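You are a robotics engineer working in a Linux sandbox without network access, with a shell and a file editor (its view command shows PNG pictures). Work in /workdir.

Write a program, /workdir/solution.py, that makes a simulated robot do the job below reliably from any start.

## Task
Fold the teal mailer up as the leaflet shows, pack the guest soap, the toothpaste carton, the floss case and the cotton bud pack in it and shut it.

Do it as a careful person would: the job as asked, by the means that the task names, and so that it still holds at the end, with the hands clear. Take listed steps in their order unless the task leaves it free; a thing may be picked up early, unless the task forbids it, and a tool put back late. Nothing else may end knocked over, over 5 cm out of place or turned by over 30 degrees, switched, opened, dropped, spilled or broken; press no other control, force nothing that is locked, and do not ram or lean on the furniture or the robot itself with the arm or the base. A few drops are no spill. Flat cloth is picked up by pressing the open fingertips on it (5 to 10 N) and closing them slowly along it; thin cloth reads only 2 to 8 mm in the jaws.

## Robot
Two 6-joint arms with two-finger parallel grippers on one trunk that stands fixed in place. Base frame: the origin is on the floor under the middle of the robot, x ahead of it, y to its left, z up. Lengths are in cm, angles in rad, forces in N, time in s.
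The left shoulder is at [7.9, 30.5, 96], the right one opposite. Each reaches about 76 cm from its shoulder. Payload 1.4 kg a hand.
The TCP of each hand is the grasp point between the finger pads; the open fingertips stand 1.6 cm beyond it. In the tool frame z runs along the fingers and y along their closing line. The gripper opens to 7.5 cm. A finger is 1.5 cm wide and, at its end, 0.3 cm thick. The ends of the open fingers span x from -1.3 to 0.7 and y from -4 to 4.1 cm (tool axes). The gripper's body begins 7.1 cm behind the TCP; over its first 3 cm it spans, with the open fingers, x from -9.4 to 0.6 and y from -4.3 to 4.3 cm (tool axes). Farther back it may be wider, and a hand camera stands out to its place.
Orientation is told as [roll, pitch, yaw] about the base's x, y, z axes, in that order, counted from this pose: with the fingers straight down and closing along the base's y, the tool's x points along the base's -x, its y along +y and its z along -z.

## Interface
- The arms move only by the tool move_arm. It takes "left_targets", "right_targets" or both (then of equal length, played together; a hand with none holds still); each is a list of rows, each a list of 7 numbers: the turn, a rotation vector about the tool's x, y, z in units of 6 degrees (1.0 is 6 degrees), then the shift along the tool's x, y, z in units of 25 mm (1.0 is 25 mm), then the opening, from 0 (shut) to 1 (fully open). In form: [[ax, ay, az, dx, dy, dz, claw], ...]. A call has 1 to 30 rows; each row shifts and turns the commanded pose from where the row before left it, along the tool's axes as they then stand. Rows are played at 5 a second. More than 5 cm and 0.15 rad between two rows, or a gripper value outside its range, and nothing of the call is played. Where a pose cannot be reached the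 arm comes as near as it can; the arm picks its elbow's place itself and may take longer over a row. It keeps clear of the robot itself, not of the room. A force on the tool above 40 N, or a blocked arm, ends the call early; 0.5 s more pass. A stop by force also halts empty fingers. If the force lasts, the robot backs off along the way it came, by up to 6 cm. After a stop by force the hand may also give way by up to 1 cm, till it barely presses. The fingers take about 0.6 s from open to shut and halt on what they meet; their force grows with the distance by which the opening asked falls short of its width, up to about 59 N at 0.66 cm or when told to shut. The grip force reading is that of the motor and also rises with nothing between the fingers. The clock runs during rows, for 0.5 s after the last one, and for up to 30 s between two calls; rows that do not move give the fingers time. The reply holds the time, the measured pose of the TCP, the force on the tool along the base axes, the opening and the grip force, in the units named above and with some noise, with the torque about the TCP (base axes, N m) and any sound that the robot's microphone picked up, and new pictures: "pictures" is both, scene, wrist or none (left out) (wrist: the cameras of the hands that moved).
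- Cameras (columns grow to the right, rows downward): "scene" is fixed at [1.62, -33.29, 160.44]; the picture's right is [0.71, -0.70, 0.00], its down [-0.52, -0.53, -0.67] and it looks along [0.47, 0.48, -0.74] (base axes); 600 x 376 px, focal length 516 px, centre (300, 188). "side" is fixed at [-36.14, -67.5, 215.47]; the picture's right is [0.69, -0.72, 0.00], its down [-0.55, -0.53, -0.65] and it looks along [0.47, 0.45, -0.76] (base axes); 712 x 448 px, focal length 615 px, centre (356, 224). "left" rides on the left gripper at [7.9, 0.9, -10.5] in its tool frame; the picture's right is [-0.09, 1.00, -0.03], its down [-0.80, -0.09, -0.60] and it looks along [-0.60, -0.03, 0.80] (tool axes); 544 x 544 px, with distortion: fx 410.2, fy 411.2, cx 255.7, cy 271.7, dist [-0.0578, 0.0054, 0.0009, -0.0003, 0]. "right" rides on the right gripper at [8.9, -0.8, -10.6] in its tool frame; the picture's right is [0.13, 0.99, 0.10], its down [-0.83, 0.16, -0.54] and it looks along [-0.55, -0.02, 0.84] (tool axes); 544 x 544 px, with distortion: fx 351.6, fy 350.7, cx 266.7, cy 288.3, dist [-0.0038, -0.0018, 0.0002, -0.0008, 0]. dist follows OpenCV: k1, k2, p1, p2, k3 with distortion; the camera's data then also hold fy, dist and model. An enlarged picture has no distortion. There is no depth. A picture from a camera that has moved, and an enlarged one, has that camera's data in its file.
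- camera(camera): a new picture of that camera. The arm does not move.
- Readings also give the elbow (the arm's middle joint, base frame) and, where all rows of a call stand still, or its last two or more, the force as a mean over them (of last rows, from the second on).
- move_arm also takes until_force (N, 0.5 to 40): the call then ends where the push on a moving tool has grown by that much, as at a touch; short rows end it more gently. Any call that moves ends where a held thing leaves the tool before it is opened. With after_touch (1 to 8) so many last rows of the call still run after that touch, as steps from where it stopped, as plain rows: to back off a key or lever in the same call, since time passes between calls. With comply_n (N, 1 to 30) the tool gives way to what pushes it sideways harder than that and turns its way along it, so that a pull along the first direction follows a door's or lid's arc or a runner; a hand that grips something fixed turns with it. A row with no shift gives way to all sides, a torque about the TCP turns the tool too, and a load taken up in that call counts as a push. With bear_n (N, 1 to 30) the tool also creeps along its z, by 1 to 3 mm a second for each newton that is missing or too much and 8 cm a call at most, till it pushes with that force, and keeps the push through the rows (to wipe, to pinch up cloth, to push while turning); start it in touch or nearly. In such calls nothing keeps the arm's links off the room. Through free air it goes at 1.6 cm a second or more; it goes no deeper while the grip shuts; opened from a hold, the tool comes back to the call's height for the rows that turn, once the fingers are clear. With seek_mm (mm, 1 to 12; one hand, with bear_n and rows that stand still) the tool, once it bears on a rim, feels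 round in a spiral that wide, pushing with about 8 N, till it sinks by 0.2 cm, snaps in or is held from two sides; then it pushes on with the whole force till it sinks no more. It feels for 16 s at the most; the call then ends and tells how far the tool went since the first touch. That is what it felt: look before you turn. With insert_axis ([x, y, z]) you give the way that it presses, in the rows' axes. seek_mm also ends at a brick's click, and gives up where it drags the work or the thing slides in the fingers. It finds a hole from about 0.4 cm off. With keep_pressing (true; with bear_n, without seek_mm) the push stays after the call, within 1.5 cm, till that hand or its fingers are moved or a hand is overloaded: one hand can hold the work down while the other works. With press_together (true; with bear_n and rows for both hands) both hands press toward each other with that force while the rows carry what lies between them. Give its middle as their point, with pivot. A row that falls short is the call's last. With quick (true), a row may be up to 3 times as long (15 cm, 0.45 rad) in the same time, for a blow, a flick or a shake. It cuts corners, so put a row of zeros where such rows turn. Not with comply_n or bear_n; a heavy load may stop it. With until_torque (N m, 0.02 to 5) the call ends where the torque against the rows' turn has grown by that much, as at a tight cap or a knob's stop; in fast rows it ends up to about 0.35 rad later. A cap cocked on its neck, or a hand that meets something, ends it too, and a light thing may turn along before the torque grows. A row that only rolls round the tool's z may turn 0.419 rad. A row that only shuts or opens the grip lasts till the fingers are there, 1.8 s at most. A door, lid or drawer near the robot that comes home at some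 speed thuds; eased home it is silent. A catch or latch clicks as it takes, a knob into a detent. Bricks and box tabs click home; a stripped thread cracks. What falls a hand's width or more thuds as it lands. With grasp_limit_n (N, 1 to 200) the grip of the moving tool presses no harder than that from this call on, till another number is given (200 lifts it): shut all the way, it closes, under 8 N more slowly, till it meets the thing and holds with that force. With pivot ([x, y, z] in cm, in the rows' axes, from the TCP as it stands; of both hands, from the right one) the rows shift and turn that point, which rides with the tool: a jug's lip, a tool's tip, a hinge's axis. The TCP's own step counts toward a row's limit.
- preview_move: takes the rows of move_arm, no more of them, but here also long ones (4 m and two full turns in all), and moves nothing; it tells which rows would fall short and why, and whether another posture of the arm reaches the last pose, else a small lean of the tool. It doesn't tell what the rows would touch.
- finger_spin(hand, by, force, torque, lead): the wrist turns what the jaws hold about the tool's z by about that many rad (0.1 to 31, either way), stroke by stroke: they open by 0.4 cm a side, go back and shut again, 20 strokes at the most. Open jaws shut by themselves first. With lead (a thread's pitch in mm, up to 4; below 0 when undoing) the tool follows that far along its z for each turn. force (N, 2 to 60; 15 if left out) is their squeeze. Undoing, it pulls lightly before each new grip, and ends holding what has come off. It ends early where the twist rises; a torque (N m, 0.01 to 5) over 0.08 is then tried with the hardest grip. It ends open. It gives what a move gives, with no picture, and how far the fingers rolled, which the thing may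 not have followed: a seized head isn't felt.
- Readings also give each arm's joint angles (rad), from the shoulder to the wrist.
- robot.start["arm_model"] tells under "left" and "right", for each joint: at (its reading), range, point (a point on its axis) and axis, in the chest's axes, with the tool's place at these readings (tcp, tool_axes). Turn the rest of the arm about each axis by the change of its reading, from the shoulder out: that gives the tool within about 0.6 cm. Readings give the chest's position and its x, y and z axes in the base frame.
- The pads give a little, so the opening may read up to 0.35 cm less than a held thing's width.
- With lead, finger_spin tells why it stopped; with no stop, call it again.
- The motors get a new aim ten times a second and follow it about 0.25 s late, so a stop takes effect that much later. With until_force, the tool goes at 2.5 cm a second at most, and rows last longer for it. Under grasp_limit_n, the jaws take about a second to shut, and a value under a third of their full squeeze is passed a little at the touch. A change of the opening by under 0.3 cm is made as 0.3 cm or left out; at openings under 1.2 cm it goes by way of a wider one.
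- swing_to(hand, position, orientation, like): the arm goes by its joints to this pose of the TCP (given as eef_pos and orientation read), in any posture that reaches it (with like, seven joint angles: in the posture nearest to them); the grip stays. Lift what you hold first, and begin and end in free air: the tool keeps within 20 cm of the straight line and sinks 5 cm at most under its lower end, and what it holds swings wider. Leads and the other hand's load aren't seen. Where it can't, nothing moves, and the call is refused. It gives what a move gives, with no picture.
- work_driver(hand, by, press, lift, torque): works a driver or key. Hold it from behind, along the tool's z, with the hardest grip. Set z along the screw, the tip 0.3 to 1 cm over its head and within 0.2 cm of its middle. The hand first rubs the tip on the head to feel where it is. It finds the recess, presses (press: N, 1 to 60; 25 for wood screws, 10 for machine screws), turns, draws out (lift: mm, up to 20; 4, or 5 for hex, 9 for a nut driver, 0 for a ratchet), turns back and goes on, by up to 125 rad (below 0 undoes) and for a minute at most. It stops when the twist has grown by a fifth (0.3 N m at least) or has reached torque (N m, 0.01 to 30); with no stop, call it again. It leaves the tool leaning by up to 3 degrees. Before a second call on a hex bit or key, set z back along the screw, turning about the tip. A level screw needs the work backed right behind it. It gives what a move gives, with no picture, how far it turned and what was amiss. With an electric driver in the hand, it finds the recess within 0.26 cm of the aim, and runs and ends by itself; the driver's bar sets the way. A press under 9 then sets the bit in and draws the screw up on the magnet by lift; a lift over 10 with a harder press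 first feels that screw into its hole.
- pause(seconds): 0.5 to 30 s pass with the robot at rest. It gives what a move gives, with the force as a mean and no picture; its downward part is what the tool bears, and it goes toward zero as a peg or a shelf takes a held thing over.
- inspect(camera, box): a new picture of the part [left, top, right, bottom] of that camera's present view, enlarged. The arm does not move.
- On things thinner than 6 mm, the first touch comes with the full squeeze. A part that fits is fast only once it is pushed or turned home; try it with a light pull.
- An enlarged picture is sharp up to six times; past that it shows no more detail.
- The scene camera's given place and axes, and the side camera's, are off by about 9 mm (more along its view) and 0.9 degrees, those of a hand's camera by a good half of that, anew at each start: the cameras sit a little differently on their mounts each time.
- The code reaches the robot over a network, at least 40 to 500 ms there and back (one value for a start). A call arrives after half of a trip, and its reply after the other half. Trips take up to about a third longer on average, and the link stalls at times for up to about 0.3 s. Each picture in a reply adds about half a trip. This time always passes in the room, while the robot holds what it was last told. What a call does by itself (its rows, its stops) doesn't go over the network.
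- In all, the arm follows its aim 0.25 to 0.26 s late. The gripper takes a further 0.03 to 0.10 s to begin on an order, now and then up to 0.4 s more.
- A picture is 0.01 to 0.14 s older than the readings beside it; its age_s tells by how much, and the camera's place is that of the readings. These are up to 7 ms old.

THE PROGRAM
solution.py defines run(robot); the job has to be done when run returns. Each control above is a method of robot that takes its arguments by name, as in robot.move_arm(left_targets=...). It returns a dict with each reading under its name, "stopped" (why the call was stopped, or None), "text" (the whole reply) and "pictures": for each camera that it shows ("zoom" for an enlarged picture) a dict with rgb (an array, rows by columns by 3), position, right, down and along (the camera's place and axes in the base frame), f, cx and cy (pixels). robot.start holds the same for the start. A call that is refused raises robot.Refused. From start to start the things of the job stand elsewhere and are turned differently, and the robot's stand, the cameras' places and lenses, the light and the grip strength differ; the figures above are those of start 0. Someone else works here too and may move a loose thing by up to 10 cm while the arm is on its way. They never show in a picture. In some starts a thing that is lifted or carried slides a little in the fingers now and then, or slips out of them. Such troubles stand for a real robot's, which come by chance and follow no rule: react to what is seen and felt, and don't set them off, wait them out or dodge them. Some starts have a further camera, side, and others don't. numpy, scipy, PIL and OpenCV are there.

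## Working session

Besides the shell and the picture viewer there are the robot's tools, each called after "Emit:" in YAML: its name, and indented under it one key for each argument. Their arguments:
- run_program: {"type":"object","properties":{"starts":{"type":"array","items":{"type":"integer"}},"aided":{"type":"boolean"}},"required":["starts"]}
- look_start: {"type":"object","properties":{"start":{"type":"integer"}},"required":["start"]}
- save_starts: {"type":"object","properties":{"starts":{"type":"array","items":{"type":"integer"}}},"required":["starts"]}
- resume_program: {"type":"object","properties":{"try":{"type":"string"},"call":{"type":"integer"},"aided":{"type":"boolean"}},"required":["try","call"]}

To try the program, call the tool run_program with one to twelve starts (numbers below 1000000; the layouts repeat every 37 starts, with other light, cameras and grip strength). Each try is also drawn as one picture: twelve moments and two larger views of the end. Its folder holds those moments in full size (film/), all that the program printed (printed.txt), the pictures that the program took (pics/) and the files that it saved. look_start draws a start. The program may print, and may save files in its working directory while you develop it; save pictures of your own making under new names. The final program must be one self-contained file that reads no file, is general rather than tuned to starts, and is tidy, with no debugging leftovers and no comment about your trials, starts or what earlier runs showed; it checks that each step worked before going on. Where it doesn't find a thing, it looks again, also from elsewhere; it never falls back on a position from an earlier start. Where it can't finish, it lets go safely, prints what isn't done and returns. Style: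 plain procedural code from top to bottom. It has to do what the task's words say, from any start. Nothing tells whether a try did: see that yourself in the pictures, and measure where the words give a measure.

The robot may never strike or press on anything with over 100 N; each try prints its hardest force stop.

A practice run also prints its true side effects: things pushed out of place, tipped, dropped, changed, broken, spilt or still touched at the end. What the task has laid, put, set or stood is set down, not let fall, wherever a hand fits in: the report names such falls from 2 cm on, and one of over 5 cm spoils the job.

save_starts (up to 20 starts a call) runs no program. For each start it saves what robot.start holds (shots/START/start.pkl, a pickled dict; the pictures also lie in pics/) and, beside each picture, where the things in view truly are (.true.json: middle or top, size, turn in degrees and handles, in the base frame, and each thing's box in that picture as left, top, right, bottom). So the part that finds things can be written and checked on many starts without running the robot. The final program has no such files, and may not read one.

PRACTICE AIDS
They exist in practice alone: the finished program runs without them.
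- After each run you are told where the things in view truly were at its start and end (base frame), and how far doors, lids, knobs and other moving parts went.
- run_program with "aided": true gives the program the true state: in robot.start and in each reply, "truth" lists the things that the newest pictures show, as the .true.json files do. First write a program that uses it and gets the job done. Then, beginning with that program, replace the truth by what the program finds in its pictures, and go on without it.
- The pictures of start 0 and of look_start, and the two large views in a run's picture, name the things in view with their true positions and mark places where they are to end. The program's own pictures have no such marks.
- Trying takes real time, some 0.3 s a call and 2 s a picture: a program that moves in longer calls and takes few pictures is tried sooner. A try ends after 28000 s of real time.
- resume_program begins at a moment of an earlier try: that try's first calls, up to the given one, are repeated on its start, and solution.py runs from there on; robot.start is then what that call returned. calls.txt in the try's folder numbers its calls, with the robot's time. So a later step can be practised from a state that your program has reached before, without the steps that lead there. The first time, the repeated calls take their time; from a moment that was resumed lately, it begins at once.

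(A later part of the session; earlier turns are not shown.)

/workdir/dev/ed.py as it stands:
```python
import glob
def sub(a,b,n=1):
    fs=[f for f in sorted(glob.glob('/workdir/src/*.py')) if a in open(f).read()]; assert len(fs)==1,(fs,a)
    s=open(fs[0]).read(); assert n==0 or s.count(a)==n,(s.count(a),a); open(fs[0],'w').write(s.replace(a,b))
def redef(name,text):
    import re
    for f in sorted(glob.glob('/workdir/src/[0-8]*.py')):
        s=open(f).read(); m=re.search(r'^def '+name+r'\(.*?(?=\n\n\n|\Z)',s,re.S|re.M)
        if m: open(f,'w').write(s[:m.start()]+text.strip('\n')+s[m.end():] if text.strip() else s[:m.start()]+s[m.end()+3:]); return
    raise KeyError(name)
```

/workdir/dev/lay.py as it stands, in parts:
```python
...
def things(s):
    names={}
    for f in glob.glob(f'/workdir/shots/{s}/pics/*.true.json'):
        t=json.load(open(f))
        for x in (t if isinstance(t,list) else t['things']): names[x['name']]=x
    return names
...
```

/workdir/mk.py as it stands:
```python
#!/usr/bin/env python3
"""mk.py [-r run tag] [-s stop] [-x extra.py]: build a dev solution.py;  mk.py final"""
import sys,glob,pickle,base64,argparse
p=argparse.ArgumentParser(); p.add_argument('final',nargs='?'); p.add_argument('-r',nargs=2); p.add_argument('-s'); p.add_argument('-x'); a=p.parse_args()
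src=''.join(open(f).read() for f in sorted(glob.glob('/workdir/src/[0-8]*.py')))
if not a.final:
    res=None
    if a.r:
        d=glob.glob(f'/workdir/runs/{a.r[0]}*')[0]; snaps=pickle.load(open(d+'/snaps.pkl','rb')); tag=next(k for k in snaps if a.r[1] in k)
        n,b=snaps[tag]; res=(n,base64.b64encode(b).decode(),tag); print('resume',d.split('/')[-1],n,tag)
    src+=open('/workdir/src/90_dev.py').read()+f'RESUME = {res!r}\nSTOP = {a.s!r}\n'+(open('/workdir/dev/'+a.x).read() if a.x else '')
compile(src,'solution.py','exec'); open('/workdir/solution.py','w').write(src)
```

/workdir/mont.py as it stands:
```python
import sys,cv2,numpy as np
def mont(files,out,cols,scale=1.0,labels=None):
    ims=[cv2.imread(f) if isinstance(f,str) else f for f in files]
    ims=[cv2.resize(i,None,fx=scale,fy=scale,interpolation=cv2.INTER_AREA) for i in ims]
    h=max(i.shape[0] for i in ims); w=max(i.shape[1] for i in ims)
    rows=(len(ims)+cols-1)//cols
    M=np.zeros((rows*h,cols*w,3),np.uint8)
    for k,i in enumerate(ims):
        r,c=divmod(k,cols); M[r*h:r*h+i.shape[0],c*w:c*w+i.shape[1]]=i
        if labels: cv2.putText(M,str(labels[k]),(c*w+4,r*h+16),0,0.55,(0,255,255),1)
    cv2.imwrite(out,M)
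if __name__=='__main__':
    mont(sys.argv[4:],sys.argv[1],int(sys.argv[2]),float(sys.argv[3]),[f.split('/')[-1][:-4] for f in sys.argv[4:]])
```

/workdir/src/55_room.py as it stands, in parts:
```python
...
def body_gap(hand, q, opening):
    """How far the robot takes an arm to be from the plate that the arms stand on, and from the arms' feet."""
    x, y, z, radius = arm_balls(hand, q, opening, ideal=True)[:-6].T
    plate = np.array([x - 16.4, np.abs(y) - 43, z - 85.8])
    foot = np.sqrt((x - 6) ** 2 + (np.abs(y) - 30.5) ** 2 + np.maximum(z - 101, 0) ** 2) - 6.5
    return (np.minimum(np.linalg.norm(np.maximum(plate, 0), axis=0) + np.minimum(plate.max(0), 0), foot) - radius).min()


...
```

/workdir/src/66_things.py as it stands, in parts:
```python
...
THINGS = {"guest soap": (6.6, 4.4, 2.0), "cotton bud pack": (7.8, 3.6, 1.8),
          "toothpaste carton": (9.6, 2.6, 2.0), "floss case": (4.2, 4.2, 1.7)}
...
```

```bash
cd /workdir && cat src/88_job* src/90_dev* dev/sim.py dev/pics.py dev/tv.py dev/trace.py dev/off.py
```

```text
# ---------------------------------------------------------------- the job

def stand_back():
    """Put down what is held, let go and take the hands clear."""
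    steps = [put_back, unpin] + [partial(let_go, hand, max(0.4, S.arm[hand].grip)) for hand in HANDS] + [partial(park, hand) for hand in HANDS]
    for step in steps:
        with suppress(Failed, S.robot.Refused):
            step()


def insist(what, done, step, *arguments, tries=4):
    """Do a step until it is seen to have worked."""
    trouble = "it does not come right"
    for _ in range(tries):
        if done():
            return
        try:
            step(*arguments)
        except (Failed, S.robot.Refused) as failure:
            trouble = failure
            stand_back()
            look({name: S.angles[name] for name in S.loose}, moved=4)
    if not done():
        raise Failed(f"could not {what}: {trouble}")


def folded_past(name, angle):
    return lambda: S.angles[name] > angle


def look_around():
    find_blank()
    survey(6)
    find_things(list(THINGS))


def lay_out():
    for name in sorted(THINGS, key=lambda name: from_shoulder(nearest_hands(name)[0], S.things[name][:3, 3])[0]):
        insist(f"set the {name} aside", partial(is_aside, name), set_aside, name, tries=7)
    insist("lay the flat mailer straight", lambda: misplacement(*blank_place())[0] < 0.8, push_blank, tries=16)


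def fold_up():
    insist("raise the front's edge", folded_past("front", 5.5), raise_front_edge)
    insist("crease the flap", folded_past("flap", 55), crease_flap)
    insist("raise the lid", folded_past("back", 40), swing_lid_up, tries=6)
    insist("fold the back wall", folded_past("back", 81), fold_back)
    insist("fold the front wall", folded_past("front", 81), fold_front)
    insist("turn the mailer", faces_robot, turn_box, tries=5)
    for hand in ("right", "left"):
        for wall in ("back", "front"):
            insist(f"fold the {hand} {wall} ear", folded_past(f"{hand} {wall} ear", 88), fold_ear, hand, wall)
    for hand in ("left", "right"):
        insist(f"lift the {hand} side", lambda: side_edge(hand)[1] > 2.5, lift_side, hand)
        insist(f"lock the {hand} side", lambda: hand in S.latched, roll_side, hand)


def pack_things():
    for name in SLOTS:
        insist(f"pack the {name}", partial(is_packed, name), pack, name, tries=7)


def shut():
    for hand in ("right", "left"):
        insist(f"fold the {hand} wing", folded_past(hand + " wing", 89), fold_wing, hand)
    insist("crease the lid", folded_past("lid", 35), crease_lid, "right")
    insist("tuck the flap in", is_tucked, tuck_flap, "right")
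    insist("shut the lid", folded_past("lid", 87), press_lid, "right")


def run(robot):
    begin(robot)
    try:
        look_around()
        lay_out()
        survey(3)
        fold_up()
        pack_things()
        shut()
        print("The mailer is folded, packed and shut.")
    except (Failed, robot.Refused) as trouble:
        print(f"Not finished: {trouble}. The steps after that are not done either.")
    stand_back()


# ---------------------------------------------------------------- dev harness
import pickle, base64, zlib, traceback, os, time
np.set_printoptions(precision=2, suppress=True, linewidth=200)
DEV = SimpleNamespace(n=0, log=[], snaps={}, lines=[], truth={}, skip=None, stop=None, t0=time.time(), retries=[], pics=0)
SHORT = {'front wall': 'front', 'back wall': 'back', 'tuck flap': 'flap', 'lid': 'lid'}
for _s in ('left ', 'right '):
    SHORT.update({_s + a: _s + b for a, b in (('front ear', 'front ear'), ('back ear', 'back ear'), ('outer wall', 'outer'), ('wall top', 'rim'), ('inner wall', 'inner'), ('lid wing', 'wing'))})
def note(*a): DEV.lines.append(' '.join(str(x) for x in a))
def _slim(o):
    if isinstance(o, dict): return {k: (np.broadcast_to(np.uint8(0), v.shape) if k == 'rgb' else _slim(v)) for k, v in o.items() if k != 'truth'}
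    if isinstance(o, SimpleNamespace): return SimpleNamespace(**_slim(vars(o)))
    if isinstance(o, list): return [_slim(v) for v in o]
    return o
def state(): return zlib.compress(pickle.dumps(_slim({k: v for k, v in vars(S).items() if k != 'robot'})), 1)
def wrapped(f):
    g = globals()[f.__name__]
    return lambda *a, **k: f(g, *a, **k)
@wrapped
def call(real, name, **arguments):
    DEV.n += 1
    reply = real(name, **arguments)
    if "left_eef_pos" in reply:
        if reply['stopped'] or any('reach' in k for k in reply): note('  !!', DEV.n, reply['stopped'], [str(reply[k])[:200] for k in reply if 'reach' in k])
        if reply.get('heard'): note('  ~~', DEV.n, reply['heard'])
    DEV.truth.update({x['name']: x for x in reply.get('truth') or []})
    e = dict(n=DEV.n, name=name, reply=dict(reply), last={k: v for k, v in S.reply.items() if k != 'pictures'}, aim={h: a.aim_joints for h, a in S.arm.items()},
             by='>'.join(f.name for f in traceback.extract_stack()[:-2] if f.filename == call.__code__.co_filename and f.name not in ('<lambda>', 'run', 'insist', 'follow', 'play', 'counted')))
    if reply.get('pictures'):
        e['state'] = state(); DEV.pics += 1
        e['reply']['pictures'] = {c: dict(p, rgb=None, png=cv2.imencode('.png', p['rgb'])[1]) for c, p in reply['pictures'].items()}
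    DEV.log.append(e)
    return reply
def mark(tag):
    DEV.snaps[tag] = (DEV.n, state())
    note(f'== {tag}: call {DEV.n} t={S.reply["time_s"]}')
def brief(a): return ' '.join(f"{k.replace('right ', 'R').replace('left ', 'L').replace(' ear', 'E')}={v}" for k, v in a.items())
def true_angles(): return {SHORT[k[12:]]: x['now'] for k, x in DEV.truth.items() if 'now' in x}
@wrapped
def look(real, folded=None, **k):
    DEV.truth, n, before = {}, DEV.n, S.box
    real(folded, **k)
    m, a = DEV.truth.get('teal mailer'), true_angles()
    d = inv(before) @ S.box
    text = f'   look[{n + 1}-{DEV.n}] {DEV.fit} at {S.box[0, 3]:.1f},{S.box[1, 3]:.1f},{yaw_of(S.box):.0f} moved {d[0, 3]:.1f},{d[1, 3]:.1f},{yaw_of(d):.0f}'
    if m:
        e = S.box[:3, 3] - m['centre'] - S.gauge
        text += f' err {e[0]:.1f},{e[1]:.1f},{wrap(yaw_of(S.box) - m["yaw"]):.0f}' + (f' TILT {m["tilt"]}' if m['tilt'] else '')
    note(text, brief({p: f'{v:.0f}/{a[p]:.0f}' if p in a else f'{v:.0f}' for p, v in S.angles.items() if p in (folded or ()) or p in a and abs(a[p] - v) > 3.5 or p in S.loose and 0.01 < abs(v) < 13 and 'ear' not in p}))
    DEV.log[-1]['look'] = dict(first=n + 1, folded=folded, options=k, box=S.box, angles=dict(S.angles), truth=DEV.truth)
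@wrapped
def interpret(real, views, *a):
    fit = real(views, *a); DEV.fit = ''.join(v.name[:2] for v in views) + f' q{fit[0]:.2f}'
    return fit
def thing_error(name):
    T, x = S.things[name], DEV.truth.get(name)
    text = f'{name.split()[1]} {T[0, 3]:.1f},{T[1, 3]:.1f},{yaw_of(T):.0f}'
    if x: e = T[:3, 3] - x['centre'] - S.gauge; text += f' err {e[0]:.1f},{e[1]:.1f},{math.remainder(yaw_of(T) - x["yaw"], 90):.0f}' + (f' TILT {x["tilt"]}' if x.get('tilt') else '')
    return text
@wrapped
def sight_thing(real, hand, name):
    DEV.truth = {}; ok = real(hand, name); note(f'   sight[{DEV.n}]', ok, thing_error(name)); return ok
@wrapped
def find_things(real, names):
    DEV.truth = {}; real(names); note(f'   found[{DEV.n}]', ' | '.join(thing_error(n) for n in names))
@wrapped
def survey(real, count):
    if DEV.skip: return
    DEV.truth = {}; real(count); m = DEV.truth.get('teal mailer')
    S.gauge = S.box[:3, 3] - m['centre'] if m else np.zeros(3)
    note(f'   survey[{DEV.n}]', S.box[:3, 3], round(yaw_of(S.box), 1), m and m['yaw'], 'gauge', S.gauge, 'views', [len(a.views) for a in S.arm.values()], usable_cameras()[2:])
@wrapped
def lead(real, hand, *a):
    real(hand, *a); show(hand); peek('lead', hand)
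@wrapped
def prise(real, *a):
    r = real(*a); note(f'   prise {r:.0f}'); return r
@wrapped
def press_on(real, hand, hinge, *a):
    real(hand, hinge, *a); note(f'   pressed to {pushed_angle(hand, hinge):.0f} r {polar(hinge, tip_of(hand))[0]:.1f}')
@wrapped
def begin(real, robot):
    if not RESUME: return real(robot)
    DEV.n, DEV.skip = RESUME[0], RESUME[2].split('#')[0]; vars(S).update(pickle.loads(zlib.decompress(base64.b64decode(RESUME[1])))); S.robot = robot
    if 'left_eef_pos' in robot.start: S.reply = robot.start
    S.balls = {}
    if 'resumed' in globals(): resumed()
@wrapped
def look_around(real):
    if not DEV.skip: real()
class Stop(BaseException): pass
@wrapped
def insist(real, what, done, step, *arguments, **k):
    if DEV.skip and DEV.skip != what: return
    DEV.skip, count = None, [0]
    def counted(*a):
        count[0] += 1; mark(f'{what}#{count[0]}')
        if STOP and STOP in f'{what}#{count[0]}': raise Stop
        if count[0] > 1 and not any(w in what for w in ('straight', 'raise the lid')): DEV.retries.append(what)
        try: step(*a)
        except Exception as e:
            note('  FAILED', DEV.n, repr(e), [f'{f.name}:{f.lineno}' for f in traceback.extract_tb(e.__traceback__) if f.name != '<lambda>'][1:]); raise
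    real(what, done, counted, *arguments, **k)
@wrapped
def run(real, robot):
    try: real(robot)
    except Stop: pass
    except Exception: note(traceback.format_exc()[-1200:]); print(DEV.lines[-1][-300:])
    finally:
        print('calls', DEV.n, 'pics', DEV.pics, 'real', round(time.time() - DEV.t0), 'retries', DEV.retries)
        open('log.txt', 'w').write('\n'.join(DEV.lines) + '\n'); pickle.dump(DEV.log, open('log.pkl', 'wb')); pickle.dump(DEV.snaps, open('snaps.pkl', 'wb'))
def show(hand, tag=''):
    T, A = where(hand), aimed(hand); t = apply(T, TIP)
    note(f'   {tag} {hand[0]} tip', apply(inv(S.box), t) + [0, 0, HALF], 'lag', S.box[:3, :3].T @ (t - apply(A, TIP)), 'F', S.box[:3, :3].T @ S.reply[hand + '_ft_force'], 'w', width(hand))
def peek(tag='', cam='scene', at=(0, 3, 3), size=20):
    DEV.truth = {}; take_view(cam, apply(S.box, at), size); m = DEV.truth.get('teal mailer')
    note(f'   peek[{DEV.n}] {tag}', m and (m['centre'], m['yaw'], m['tilt']), brief({k: round(v) for k, v in true_angles().items() if abs(v - S.angles[k]) > 2}))
def mt(x, y, z, facing, lean=0, toward=0, point=TIP):
    y0 = yaw_of(S.box); return tool(at(x, y, z), facing + y0, lean, toward + y0, point)
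"""ideal-robot run of the whole job on saved starts"""
exec(open('/workdir/dev/lay.py').read().split("if __name__")[0])
import time
def call(name,**a):
    DEV.n+=1
    for h,arm in S.arm.items():
        T=chain(arm,arm.aim_joints)[0]; q=np.zeros(7); q[JOINTS]=arm.aim_joints; w=max(0.9,7.5*arm.grip)
        if S.held and S.held.hand==h: w=THINGS[S.held.name][1]
        for n,X in S.things.items():
            if np.linalg.norm(X[:3,3]-apply(aimed(h),TIP))<3 and arm.grip==0: w=THINGS[n][1]
        S.reply.update({h+'_eef_pos':T[:3,3],h+'_orientation':Rotation.from_matrix(T[:3,:3]@TOOL_DOWN).as_euler('xyz'),h+'_joint angles':q,h+'_gripper_width':w})
    S.reply['stopped']=None; S.balls={}; S.clicks=2
    for h in S.arm:
        if h+'_targets' in a and S.box is not None:
            g=gaps(h,S.arm[h].aim_joints,S.arm[h].grip); b=arm_balls(h,S.arm[h].aim_joints,S.arm[h].grip)
            if g[1]<1.0 or g[4]<-0.3: note('TIGHT',h,g,[f.name for f in traceback.extract_stack()[-6:-3]])
    return S.reply
def look(folded=None,moved=0,by=()):
    S.angles|=folded or {}
    for h in by:
        if not stand_over(h,apply(S.box,(0,4,3)),38): note('NO VANTAGE',h)
def sight_thing(h,n): return True
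def survey(c): pass
def press_on(*a): pass
def prise(h,hi,l,p,top,c=1): return top+2
def look_around():
    m=TT['teal mailer']; S.box=upright(*m['centre'],m['yaw']); S.table=m['centre'][2]-HALF
    S.things={n:upright(*TT[n]['centre'][:2],S.table,TT[n]['yaw']+90*(TT[n]['size'][1]>TT[n]['size'][0])) for n in THINGS}
    keep=dict(S.reply); S.reply.update(ST0); map_table([make_view(c,f.picture,f.pose) for c,f in S.fixed.items()]+[make_view(h,S.arm[h].lens,camera_pose(S.arm[h].lens)) for h in HANDS]); S.reply=keep
    S.top|=(np.abs(MAP_X-46)<10)&(MAP_Y>-49)&(MAP_Y<58)
for s in map(int,sys.argv[1:]):
    st=pickle.load(open(f'/workdir/shots/{s}/start.pkl','rb')); ST0=dict(st); TT=things(s); DEV.lines=[]; DEV.n=0; DEV.retries=[]; t=time.time()
    if not all(n in TT for n in THINGS): print(s,'not all seen'); continue
    os.chdir('/tmp'); print('--- start',s,TT['teal mailer']['centre'],TT['teal mailer']['yaw']); run(SimpleNamespace(start=st,Refused=KeyboardInterrupt))
    print('   pushes',sum('straight' in l for l in DEV.lines),f'{time.time()-t:.0f}s'); print('\n'.join([l for l in DEV.lines if not l.startswith(('==','   prise'))][:6]))
"""pics.py RUN cols scale n n n-n ... [o]: montage; o overlays the fitted edges"""
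exec(open('/workdir/dev/off.py').read())
sys.path.insert(0,'/workdir')
from mont import mont
ims=[];lab=[]; run_=sys.argv[1]; cache={}
for a in sys.argv[4:]:
    if a=='o': continue
    if ':' in a: run_,a=a.split(':')
    L=cache.get(run_) or cache.setdefault(run_,pickle.load(open(sorted(glob.glob(f'/workdir/runs/{run_}*'))[-1]+'/log.pkl','rb')))
    lo,hi=int(a.split('-')[0]),int(a.split('-')[-1])
    for e in L:
      if lo<=e['n']<=hi:
        for c,p in (e['reply'].get('pictures') or {}).items():
            im=cv2.imdecode(p['png'],1)[...,::-1].astype(np.float32); im=np.ascontiguousarray(np.clip(im*min(2.2,215/np.percentile(im,98)),0,255).astype(np.uint8))
            ims.append(im); lab.append(f"{run_}:{e['n']} {c}")
mont(ims,'/workdir/m.png',int(sys.argv[2]),float(sys.argv[3]),lab)
"""tv.py RUN [n ...]: replay looks; without n, statistics of all looks"""
exec(open('/workdir/dev/off.py').read()); import time
sys.path.insert(0,'/workdir'); from mont import mont
def restore(e):
    vars(S).update(pickle.loads(zlib.decompress(e['state']))); S.reply=e['last']; S.balls={}
def view_of(e):
    restore(e); (c,p),=e['reply']['pictures'].items(); p=dict(p,rgb=cv2.imdecode(p['png'],1))
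    if c=='zoom': c=min(S.fixed,key=lambda k:np.linalg.norm(S.fixed[k].stated[:3,3]-p['position'])); cam=S.fixed[c].pose@inv(S.fixed[c].stated)@camera_pose(p)
    else: cam=camera_of(c)[1]
    return make_view(c,p,cam)
def bright(v):
    im=v.lens['rgb'].astype(np.float32); return np.clip(im*min(2.2,215/np.percentile(im,98)),0,255).astype(np.uint8)[...,::-1].copy()
def draw(v,box,ang,im=None,col=(0,0,255)):
    if im is None: im=bright(v); im[v.blocked>0]//=2
    for u in edges_in(v,box,ang).uv: cv2.circle(im,(int(u[0]+.5),int(u[1]+.5)),1,col,-1)
    return im
def replay(L,e):
    global take_view
    k=e['look']; views=[]
    for x in L:
        if k['first']<=x['n']<=e['n'] and 'state' in x:
            v=view_of(x); take_view=lambda *a: v; views.append(mailer_view(v.name))
    DEV.truth=k['truth']; return views,interpret(views,k['folded'] or {},k['options'].get('moved',0)),true_angles()
def logof(r): return pickle.load(open(glob.glob(f'/workdir/runs/{r}*')[0]+'/log.pkl','rb'))
if __name__=='__main__':
    ims=[];lab=[]
    for a in sys.argv[1:]:
        run_,*ns=a.split(':'); L=logof(run_)
        for e in L:
            if 'look' not in e or ns and str(e['n']) not in ns: continue
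            views,(q,box,ang),true=replay(L,e); m=DEV.truth.get('teal mailer')
            bad={k:f'{ang[k]:.0f}/{v:.0f}' for k,v in true.items() if abs(v-ang[k])>7 and 'inner' not in k and 'rim' not in k}
            err=m and np.r_[(box[:3,3]-m['centre']-S.gauge)[:2],wrap(yaw_of(box)-m['yaw'])]
            if ns or bad or q<0.35 or m and np.abs(err*(1,1,.3)).max()>0.55: print(run_,e['n'],''.join(v.name[:2] for v in views),f'q{q:.2f}',err,brief(bad))
            if ns: ims+=[draw(v,box,ang) for v in views]; lab+=[f"{run_} {e['n']}"]*len(views)
    if ims: mont(ims,'/workdir/m.png',3,0.8,lab)
exec(open('/workdir/dev/off.py').read())
d=sorted(glob.glob(f'/workdir/runs/{sys.argv[1]}*'))[-1]; L=pickle.load(open(d+'/log.pkl','rb'))
h=sys.argv[2]; a,b=int(sys.argv[3]),int(sys.argv[4])
sts=[e for e in L if 'state' in e]
for e in L:
    if not a<=e['n']<=b or e['name'] not in('move_arm','pause'): continue
    st=pickle.loads(zlib.decompress(([x for x in sts if x['n']>=e['n']] or sts[-1:])[0]['state'])); arm=st['arm'][h]; r=e['last']; B=st['box']
    q=solve_chain(arm,read_pose(r,h),np.array(r[h+'_joint angles'])[JOINTS])[0]
    T,A=true_pose(arm,q),true_pose(arm,e['aim'][h]); t=apply(T,TIP)
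    print(e['n'],e['by'].split('>',1)[-1][-30:],'tip',apply(inv(B),t)+[0,0,HALF],'lag',B[:3,:3].T@(t-apply(A,TIP)),'F',(B[:3,:3].T@r[h+'_ft_force']).round(),'w',r[h+'_gripper_width'])
import sys,glob,pickle,zlib,itertools
RESUME=STOP=None
exec(''.join(open(f).read() for f in sorted(glob.glob('/workdir/src/*.py'))))
def load(run,tag):
    d=glob.glob(f'/workdir/runs/{run}*')[0]; sn=pickle.load(open(d+'/snaps.pkl','rb')); n,b=sn[next(k for k in sn if tag in k)]; vars(S).update(pickle.loads(zlib.decompress(b))); S.balls={}
def score(hand,T,states,skip=('floor',),grip=0.0,mate=None):
    q,room=posture(hand,T)
    if room<0: return -9,room,''
    b=arm_balls(hand,q,grip); best=(99,'')
    nf=2*len(FINGER_BALLS)
    for a in states:
        P_=panel_poses(S.box,a)
        g=panel_gaps(b[:-6],{k:v for k,v in P_.items() if k not in skip}); g.update({k+'*':v for k,v in panel_gaps(b[nf:-6],{k:v for k,v in P_.items() if k in skip}).items()})
        k=min(g,key=g.get)
        if g[k]<best[0]: best=(g[k],k)
    t=(b[nf:,2]-b[nf:,3]).min()-S.table
    if t<best[0]: best=(t,'table')
    t=body_gap(b[:-6])
    if t<best[0]: best=(t,'trunk')
    if mate is not None:
        t=min(ball_gap(b,m) for m in mate)
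        if t<best[0]: best=(t,'mate')
    return best[0],room,best[1]
def search(hand,tips,states,skip=('floor',),facings=range(0,360,20),leans=(0,15,25,35,45),towards=range(0,360,30),top=8,**k):
    out=[]
    for tip in tips:
        for f in facings:
            for l in leans:
                for t in (towards if l else (0,)):
                    g,room,w=score(hand,mt(*tip,f,l,t),states,skip,**k)
                    if room>0.15: out.append((round(float(g),1),round(float(room),2),w,tip,f,l,t))
    out.sort(reverse=True)
    for o in out[:top]: print(o)
def mates(hand,poses,grip=0.0): return [arm_balls(hand,posture(hand,T)[0],grip) for T in poses]
def sc(hand,T,states,**k):
    g,r,w=score(hand,T,states,**k); return f'{g:.1f}/{r:.2f}/{w}'
```

```bash
cd /workdir && ls runs | tail -6 && d=$(ls -d runs/073*7* | tail -1); echo $d; grep -n "" $(ls -d runs/073* | grep -E "start0*7|s7" | tail -1)/log.txt | sed -n '1,400p' | cut -c1-190 | grep -E "!!|FAILED|pack|sight|aside|tuck|found" | head -70
```

```text
071_start12
072_start12
073_start12
073_start13
073_start2
073_start7
runs/073_start7
2:   found[58] soap 31.4,47.6,-2 err -0.1,0.3,3 | bud 58.7,-29.9,28 err 0.5,-0.3,-1 | carton 42.5,54.1,52 err -0.0,0.4,1 | case 45.4,-20.8,-6 err 0.1,-0.2,-3
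3:== set the floss case aside#1: call 58 t=119.4
4:   sight[60] True case 45.4,-20.9,-3 err 0.1,-0.4,0
5:   sight[68] True case 42.2,-40.9,0 err 0.3,-0.6,1
6:== set the cotton bud pack aside#1: call 68 t=139.8
7:   sight[70] True bud 58.8,-29.7,29 err 0.7,-0.1,-0
8:   sight[79] True bud 53.9,-40.6,0 err 0.7,-0.6,1
12:  !! 92 stopped in row 22 (right hand): the force on the tool passed its limit at 68 N (the readings are from after the stop); the commanded pose is now the measured one []
13:  FAILED 92 Failed('a move was cut short: stopped in row 22 (right hand): the force on the tool passed its limit at 68 N (the readings are from after the stop); the commanded pose is now 
36:  FAILED 245 Failed('the right hand cannot reach [ 38.6 -12.9  86.5]') ['swing_lid_up:1739', 'go:299', 'follow:292']
81:== pack the guest soap#1: call 540 t=1039.5
83:   sight[550] True soap 31.6,47.5,-4 err -0.1,0.3,1
84:  !! 554 stopped in row 19 (left hand): the held thing left the tool; the commanded pose is now the measured one []
85:  FAILED 554 Failed('a move was cut short: stopped in row 19 (left hand): the held thing left the tool; the commanded pose is now the measured one') ['pack:1964', 'carry_to:1528', 'bring:
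87:== pack the guest soap#2: call 565 t=1088.8
89:   found[588] soap 41.0,25.3,-76 err -0.2,0.2,1
90:   sight[588] False soap 41.0,25.3,-76 err -0.2,0.2,1
91:== pack the guest soap#3: call 588 t=1133.9
93:   sight[594] True soap 41.0,25.1,-77 err -0.1,-0.0,0
94:  !! 599 stopped in row 18 (left hand): the held thing left the tool; the commanded pose is now the measured one []
95:  FAILED 599 Failed('a move was cut short: stopped in row 18 (left hand): the held thing left the tool; the commanded pose is now the measured one') ['pack:1959', 'set_aside:1598', 'lay_d
97:== pack the guest soap#4: call 610 t=1170.5
99:   found[633] soap 41.9,38.9,-10 err -0.1,0.3,2
100:   sight[633] False soap 41.9,38.9,-10 err -0.1,0.3,2
101:== pack the guest soap#5: call 633 t=1213.9
103:   sight[639] True soap 41.8,38.8,-11 err -0.2,0.3,1
104:   sight[647] True soap 42.0,41.0,0 err -0.1,0.3,-0
105:== pack the guest soap#6: call 647 t=1238.9
107:   sight[653] True soap 42.0,41.0,0 err -0.1,0.3,-0
109:   sight[667] True soap 44.3,5.1,-86 err 0.4,-0.1,1
110:== pack the toothpaste carton#1: call 667 t=1273.2
112:   sight[673] True carton 42.4,54.0,52 err -0.4,0.4,1
114:   sight[688] True carton 40.1,3.5,-87 err 0.2,-0.2,0
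115:== pack the floss case#1: call 688 t=1308.5
117:   sight[695] True case 42.3,-41.1,0 err 0.2,-0.6,1
119:   sight[709] True case 41.2,-4.2,91 err 0.1,-0.1,-0
120:== pack the cotton bud pack#1: call 709 t=1351.7
122:   sight[716] True bud 54.0,-40.5,0 err 0.5,-0.4,1
124:   sight[732] True bud 46.5,-2.3,91 err 0.4,0.3,-0
134:== tuck the flap in#1: call 791 t=1520.4
136:== tuck the flap in#2: call 805 t=1540.3
138:== tuck the flap in#3: call 820 t=1561.9
139:  !! 830 stopped in row 3 (right hand): the held thing left the tool; the commanded pose is now the measured one []
141:== tuck the flap in#4: call 835 t=1585.1
```

```bash
cd /workdir && cat dev/lay.py | head -30; python3 - <<'E'
exec(open('/workdir/dev/lay.py').read().split("if __name")[0])
for s in range(20):
    T=things(s)
    print(s, 'mailer',np.round(T['teal mailer']['centre'][:2]),round(T['teal mailer']['yaw']), ' | '.join(f"{n.split()[1][:5]} {T[n]['centre'][0]:.0f},{T[n]['centre'][1]:.0f},{T[n]['yaw']:.0f}" for n in THINGS if n in T), [ (n[:6],np.round(T[n]['centre'][:2]).tolist()) for n in T if n not in THINGS and 'mailer' not in n and 'centre' in T[n]])
E
```

```text
exec(open('/workdir/dev/off.py').read())
import json
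def things(s):
    names={}
    for f in glob.glob(f'/workdir/shots/{s}/pics/*.true.json'):
        t=json.load(open(f))
        for x in (t if isinstance(t,list) else t['things']): names[x['name']]=x
    return names
if __name__=='__main__':
  ims=[]
  for s in range(20):
    st=pickle.load(open(f'/workdir/shots/{s}/start.pkl','rb')); T=things(s); z=T['teal mailer']['centre'][2]; cell=0.36
    acc=None
    for c in ('scene','side'):
        if c not in st['pictures']: continue
        p=st['pictures'][c]; im=p['rgb'].astype(np.float32); im=np.clip(im*min(2.5,200/np.percentile(im,90)),1,255).astype(np.uint8)
        v=top_view(p,camera_pose(p),im,z,(10,-70),(240,390),cell)
        acc=v if acc is None else np.where(acc.sum(2,keepdims=True)>0,acc,v)
    acc=np.ascontiguousarray(acc)
    for n,x in T.items():
        if 'mailer' in n: continue
        c=np.array(x['centre'][:2]); R=turn(UP,x['yaw'])[:2,:2]; pts=c+(np.array([(1,1),(1,-1),(-1,-1),(-1,1)])*x['size'][:2]/2)@R.T
        cv2.polylines(acc,[((pts-(10,-70))/cell)[:,::-1].astype(np.int32)],True,(255,0,0),1)
    ims.append(np.ascontiguousarray(acc[::-1,::-1]))
  sys.path.insert(0,'/workdir'); from mont import mont
  mont(ims,'/workdir/m.png',5,1.0,[str(i) for i in range(20)])
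0 mailer [41. 20.] -97 soap 54,48,-84 | bud 52,-20,56 | carto 69,0,-58 | case 41,50,-47 []
1 mailer [41.  3.] 106 soap 32,31,-125 | bud 34,47,163 | carto 33,-34,-135 | case 57,-26,49 []
2 mailer [44.  0.] -86 soap 57,20,105 | bud 35,-24,-172 | carto 44,30,152 | case 38,-30,31 []
3 mailer [40. -1.] -119 soap 23,36,25 | bud 47,30,-55 | carto 41,-28,98 | case 24,-26,95 []
4 mailer [42. 13.] -91 soap 52,41,-129 | bud 52,-17,21 | carto 29,35,96 | case 65,-5,-96 []
5 mailer [48. 14.] -173 soap 44,33,-107 | bud 65,-17,30 | carto 37,49,-56 | case 31,-8,111 []
6 mailer [44.  5.] -155 soap 65,-37,57 | bud 35,-20,63 | carto 60,34,-46 | case 32,25,-123 []
7 mailer [54. 23.] 102 soap 31,47,175 | bud 58,-30,29 | carto 42,53,51 | case 45,-21,87 []
8 mailer [49. 14.] 142 soap 41,-20,-59 | bud 49,-15,-143 | carto 36,43,-149 | case 45,42,-38 []
9 mailer [53.  9.] 48 soap 69,-10,-122 | bud 40,-18,-139 | carto 67,39,122 | case 53,41,-77 []
10 mailer [46.  6.] -115 soap 65,37,102 | bud 48,37,-121 | carto 58,-22,95 | case 71,-30,63 []
11 mailer [41. 15.] -96 soap 52,-12,160 | bud 31,42,-15 | carto 52,52,142 | case 30,-14,41 []
12 mailer [43. -0.] -156 soap 32,-34,145 | bud 28,38,172 | carto 45,27,177 | case 40,-30,-172 []
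13 mailer [39. -6.] -102 soap 59,24,3 | bud 35,29,159 | carto 53,-43,146 | case 55,-30,95 []
14 mailer [45. -3.] -47 soap 49,-27,-113 | bud 39,23,-78 | carto 44,28,108 | case 33,-27,40 []
15 mailer [43.  3.] -106 soap 46,-27,170 | bud 33,28,-55 | carto 45,46,146 | case 58,-31,87 []
16 mailer [41.  8.] -107 soap 72,-8,-172 | bud 36,-20,-71 | carto 56,34,126 | case 46,50,-66 []
17 mailer [41.  0.] -95 soap 57,-23,168 | bud 42,32,-46 | carto 49,-33,66 | case 54,22,169 []
18 mailer [44.  0.] 145 soap 24,-39,-38 | bud 54,30,-28 | carto 41,21,-6 | case 33,-50,-22 []
19 mailer [38. 16.] -96 soap 41,-15,-66 | bud 55,47,-49 | carto 52,34,102 | case 60,-8,-79 []
```

```bash
cd /workdir && python3 - <<'E'
exec(open('dev/ed.py').read())
s=open('dev/off.py').read().replace("t=body_gap(b[:-6])","t=body_gap(hand,q,grip)"); open('dev/off.py','w').write(s)
E
./mk.py -r 073_start7 'tuck the flap in#1'; sed -n '125,150p' runs/073_start7/log.txt | cut -c1-200
```

```text
resume 073_start7 791 tuck the flap in#1
== fold the right wing#1: call 732 t=1389.7
   look[739-741] scsile q0.48 at 41.9,0.3,-88 moved -0.3,0.9,2 err 0.1,0.1,-0 Rrim=90/94 Rinner=90/86
   look[748-750] scsiri q0.47 at 41.8,0.3,-88 moved 0.0,-0.0,-0 err 0.1,0.1,-0 Rrim=90/94 Rwing=93/93
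== fold the left wing#1: call 750 t=1430.7
   look[760-762] siscri q0.46 at 41.2,0.0,-90 moved -0.0,0.2,0 err -0.2,0.2,0 Rrim=90/94 Rinner=90/86
   look[769-771] lescsi q0.53 at 41.5,-0.1,-90 moved 0.1,0.3,0 err 0.2,0.1,0 Rrim=90/94 Rinner=90/86 Lwing=93/93
== crease the lid#1: call 771 t=1474.1
   look[779-781] scsile q0.50 at 41.3,0.1,-90 moved -0.1,-0.2,-0 err -0.1,0.2,0 Rrim=90/94
   look[789-791] silesc q0.47 at 41.1,-0.1,-90 moved 0.1,-0.1,-0 err -0.2,0.1,0 lid=46/46
== tuck the flap in#1: call 791 t=1520.4
   look[802-805] riscle q0.39 at 41.4,-0.2,-90 moved 0.1,0.2,-0 err 0.1,-0.0,-0 lid=46/46 flap=87/77 Rrim=90/94 Lwing=89/93
== tuck the flap in#2: call 805 t=1540.3
   look[817-820] riscle q0.44 at 41.5,-0.2,-90 moved 0.0,0.2,0 err 0.2,-0.1,0 lid=46/46 flap=75/77 Rrim=90/94 Lwing=89/93
== tuck the flap in#3: call 820 t=1561.9
  !! 830 stopped in row 3 (right hand): the held thing left the tool; the commanded pose is now the measured one []
   look[832-835] rilesc q0.43 at 41.6,-0.3,-90 moved 0.1,0.0,0 err 0.3,-0.0,0 lid=45/46 flap=77/77 Rrim=90/94
== tuck the flap in#4: call 835 t=1585.1
   look[846-849] rilesc q0.42 at 41.5,-0.3,-91 moved 0.1,-0.1,-1 err 0.3,-0.0,0 lid=45/46 flap=74/77
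```

Emit:
resume_program:
  try: "073_start7"
  call: 791
  aided: true

```text
start 7: the program ran to its end; ended at 1618 s after 77 calls; force stops 1, the hardest at 68 N; side effects: none; picture: runs/074_start7/film.png
truly, at the start (base frame, cm): teal mailer middle [53.6, 22.6, 74.5], turned 102.0 degrees; guest soap middle [31.4, 46.7, 75.3], turned 175.0 degrees; teal mailer inside top [53.2, 22.5, 74.6], turned 102.0 degrees; toothpaste carton middle [42.5, 53.1, 75.3], turned 51.0 degrees; floss case middle [45.2, -21.1, 75.2], turned 87.0 degrees; cotton bud pack middle [58.1, -30.1, 75.2], turned 29.0 degrees; teal mailer right lid wing middle [33.8, 30.3, 74.5], turned to 0.0 degrees (shut 90.0, open 0.0); teal mailer right back ear middle [42.4, 33.2, 74.5], turned to 0.0 degrees (shut 90.0, open 0.0); teal mailer lid middle [36.2, 19.1, 74.5], turned to -0.0 degrees (shut 90.0, open 0.0); teal mailer back wall middle [44.8, 20.8, 74.5], turned to -0.0 degrees (shut 90.0, open 0.0); teal mailer tuck flap middle [28.0, 17.4, 74.5], turned to -0.0 degrees (shut 90.0, open 0.0); teal mailer right outer wall middle [50.9, 35.7, 74.5], turned to -0.0 degrees (shut 90.0, open 0.0); teal mailer right wall top middle [50.3, 39.1, 74.5], turned to 0.0 degrees (shut 90.0, open 0.0); teal mailer right inner wall middle [49.6, 42.3, 74.5], turned to 0.0 degrees (shut 90.0, open 0.0); teal mailer left lid wing middle [38.4, 7.8, 74.5], turned to 0.0 degrees (shut 90.0, open 0.0); teal mailer right front ear middle [59.7, 36.7, 74.5], turned to -0.0 degrees (shut 90.0, open 0.0)
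truly, at the end (base frame, cm): teal mailer middle [43.4, -0.6, 74.5], turned -80.0 degrees; guest soap middle [44.9, 4.1, 75.6], turned 101.0 degrees; teal mailer inside top [43.8, -0.5, 74.6], turned -80.0 degrees; toothpaste carton middle [40.4, 2.1, 75.6], turned -80.0 degrees; floss case middle [40.8, -5.7, 75.5], turned -170.0 degrees; cotton bud pack middle [47.2, -3.5, 75.5], turned 97.0 degrees
truly, parts that move: teal mailer right lid wing turns from 90 (shut) to 0 (open) degrees: 0 at the start, 0 to 172 on the way, 93.1 at the end; teal mailer right back ear turns from 90 (shut) to 0 (open) degrees: 0 at the start, -42.4 to 167.6 on the way, 89.5 at the end; teal mailer lid turns from 90 (shut) to 0 (open) degrees: -0 at the start, -43.1 to 91.5 on the way, 91.3 at the end; teal mailer back wall turns from 90 (shut) to 0 (open) degrees: -0 at the start, -0 to 150.3 on the way, 90.8 at the end; teal mailer tuck flap turns from 90 (shut) to 0 (open) degrees: -0 at the start, -0 to 133 on the way, 88.3 at the end; teal mailer right outer wall turns from 90 (shut) to 0 (open) degrees: -0 at the start, -0.1 to 90.4 on the way, 89.6 at the end; teal mailer right wall top turns from 90 (shut) to 0 (open) degrees: 0 at the start, -0.3 to 99.2 on the way, 93.4 at the end; teal mailer right inner wall turns from 90 (shut) to 0 (open) degrees: 0 at the start, 0 to 108.2 on the way, 85.9 at the end
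The mailer is folded, packed and shut.
calls 868 pics 20 real 1940 retries ['tuck the flap in']
```

```bash
cd /workdir && cut -c1-200 runs/074_start7/log.txt
```

```text
== tuck the flap in#1: call 791 t=1520.9
    r tip [ 0.08 -2.79 11.93] lag [ 0.18 -0.42  0.33] F [-0.2  1.9  0. ] w 5.86
   peek[797] lead ([41.0, -0.6, 74.5], -90.0, 0) lid=50
    r tip [-0.03 -2.68 11.59] lag [ 0.2  -1.18  0.03] F [ 0.9 -1.7  0.7] w 5.28
   peek[801] lead ([41.0, -0.6, 74.5], -90.0, 0) flap=85 lid=54
    r tip [-0.   -2.27 10.64] lag [ 0.18 -1.98 -0.72] F [ 1.4 -3.6  1. ] w 4.22
   peek[805] lead ([41.0, -0.6, 74.5], -90.0, 0) flap=110 lid=59
    r tip [-0.02 -2.81  8.92] lag [ 0.13 -1.41 -0.73] F [ 0.2 -2.1  0.8] w 4.22
   peek[809] lead ([41.0, -0.6, 74.5], -90.0, 0) flap=114 lid=70
    r tip [-0.18 -3.16  7.86] lag [-0.21 -0.53 -0.04] F [ 0.2 -0.2  0.7] w 4.54
   peek[813] lead ([41.0, -0.6, 74.5], -90.0, 0) flap=110 lid=73
    r tip [-0.29 -3.91  8.41] lag [-0.65  0.87  1.16] F [-0.2  0.7  1.5] w 6.07
   peek[817] lead ([41.0, -0.6, 74.5], -90.0, 0) flap=102 lid=69
    r tip [-0.27 -4.37  6.18] lag [-1.4   1.78  2.01] F [-0.2  1.   2.5] w 5.52
   peek[821] lead ([41.0, -0.6, 74.5], -90.0, 0) flap=94 lid=86
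   look[823-826] riscsi q0.45 at 41.6,-0.2,-90 moved 0.1,0.4,0 err 0.3,-0.1,0 lid=86/85 flap=87/94
== tuck the flap in#2: call 826 t=1558.4
    r tip [-0.2  -4.35  5.12] lag [-0.21 -0.88  0.38] F [ 2.68 -6.61  7.3 ] w 5.35
   peek[832] lead ([41.2, -0.6, 74.5], -90.0, 0) flap=91 lid=88
    r tip [ 0.04 -3.79  4.6 ] lag [-0.44 -0.33  0.1 ] F [-0.3  0.3  0.4] w 5.28
   peek[836] lead ([42.0, -0.5, 74.5], -86.0, 0) lid=92
    r tip [ 0.16 -3.17  4.53] lag [-0.37 -0.85 -0.32] F [-0.31 -2.4   0.8 ] w 4.13
   peek[840] lead ([43.4, -0.6, 74.5], -81.0, 0) lid=92
    r tip [ 0.08 -3.23  8.74] lag [ 0.17 -0.2  -0.19] F [-0.4  0.5 -0.3] w 4.13
   peek[844] lead ([43.4, -0.6, 74.5], -80.0, 0) lid=91 Rrim=93
    r tip [-0.12 -3.52  7.67] lag [-0.1  -0.14  0.21] F [ 0.2  0.6 -0.5] w 4.44
   peek[847] lead ([43.4, -0.6, 74.5], -80.0, 0) lid=91
    r tip [ 0.1  -4.55  8.04] lag [ 0.12 -0.29  0.06] F [ 1.  -0.3  0.1] w 5.93
   peek[850] lead ([43.4, -0.6, 74.5], -80.0, 0) lid=91
    r tip [-0.01 -4.66  6.03] lag [ 0.01 -0.07  0.28] F [-0.9  1.   0. ] w 5.33
   peek[853] lead ([43.4, -0.6, 74.5], -80.0, 0) lid=91
   look[855-858] riscsi q0.52 at 43.8,-0.1,-80 moved -0.1,2.2,10 err 0.1,0.0,-0 lid=91/91 flap=86/88
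```

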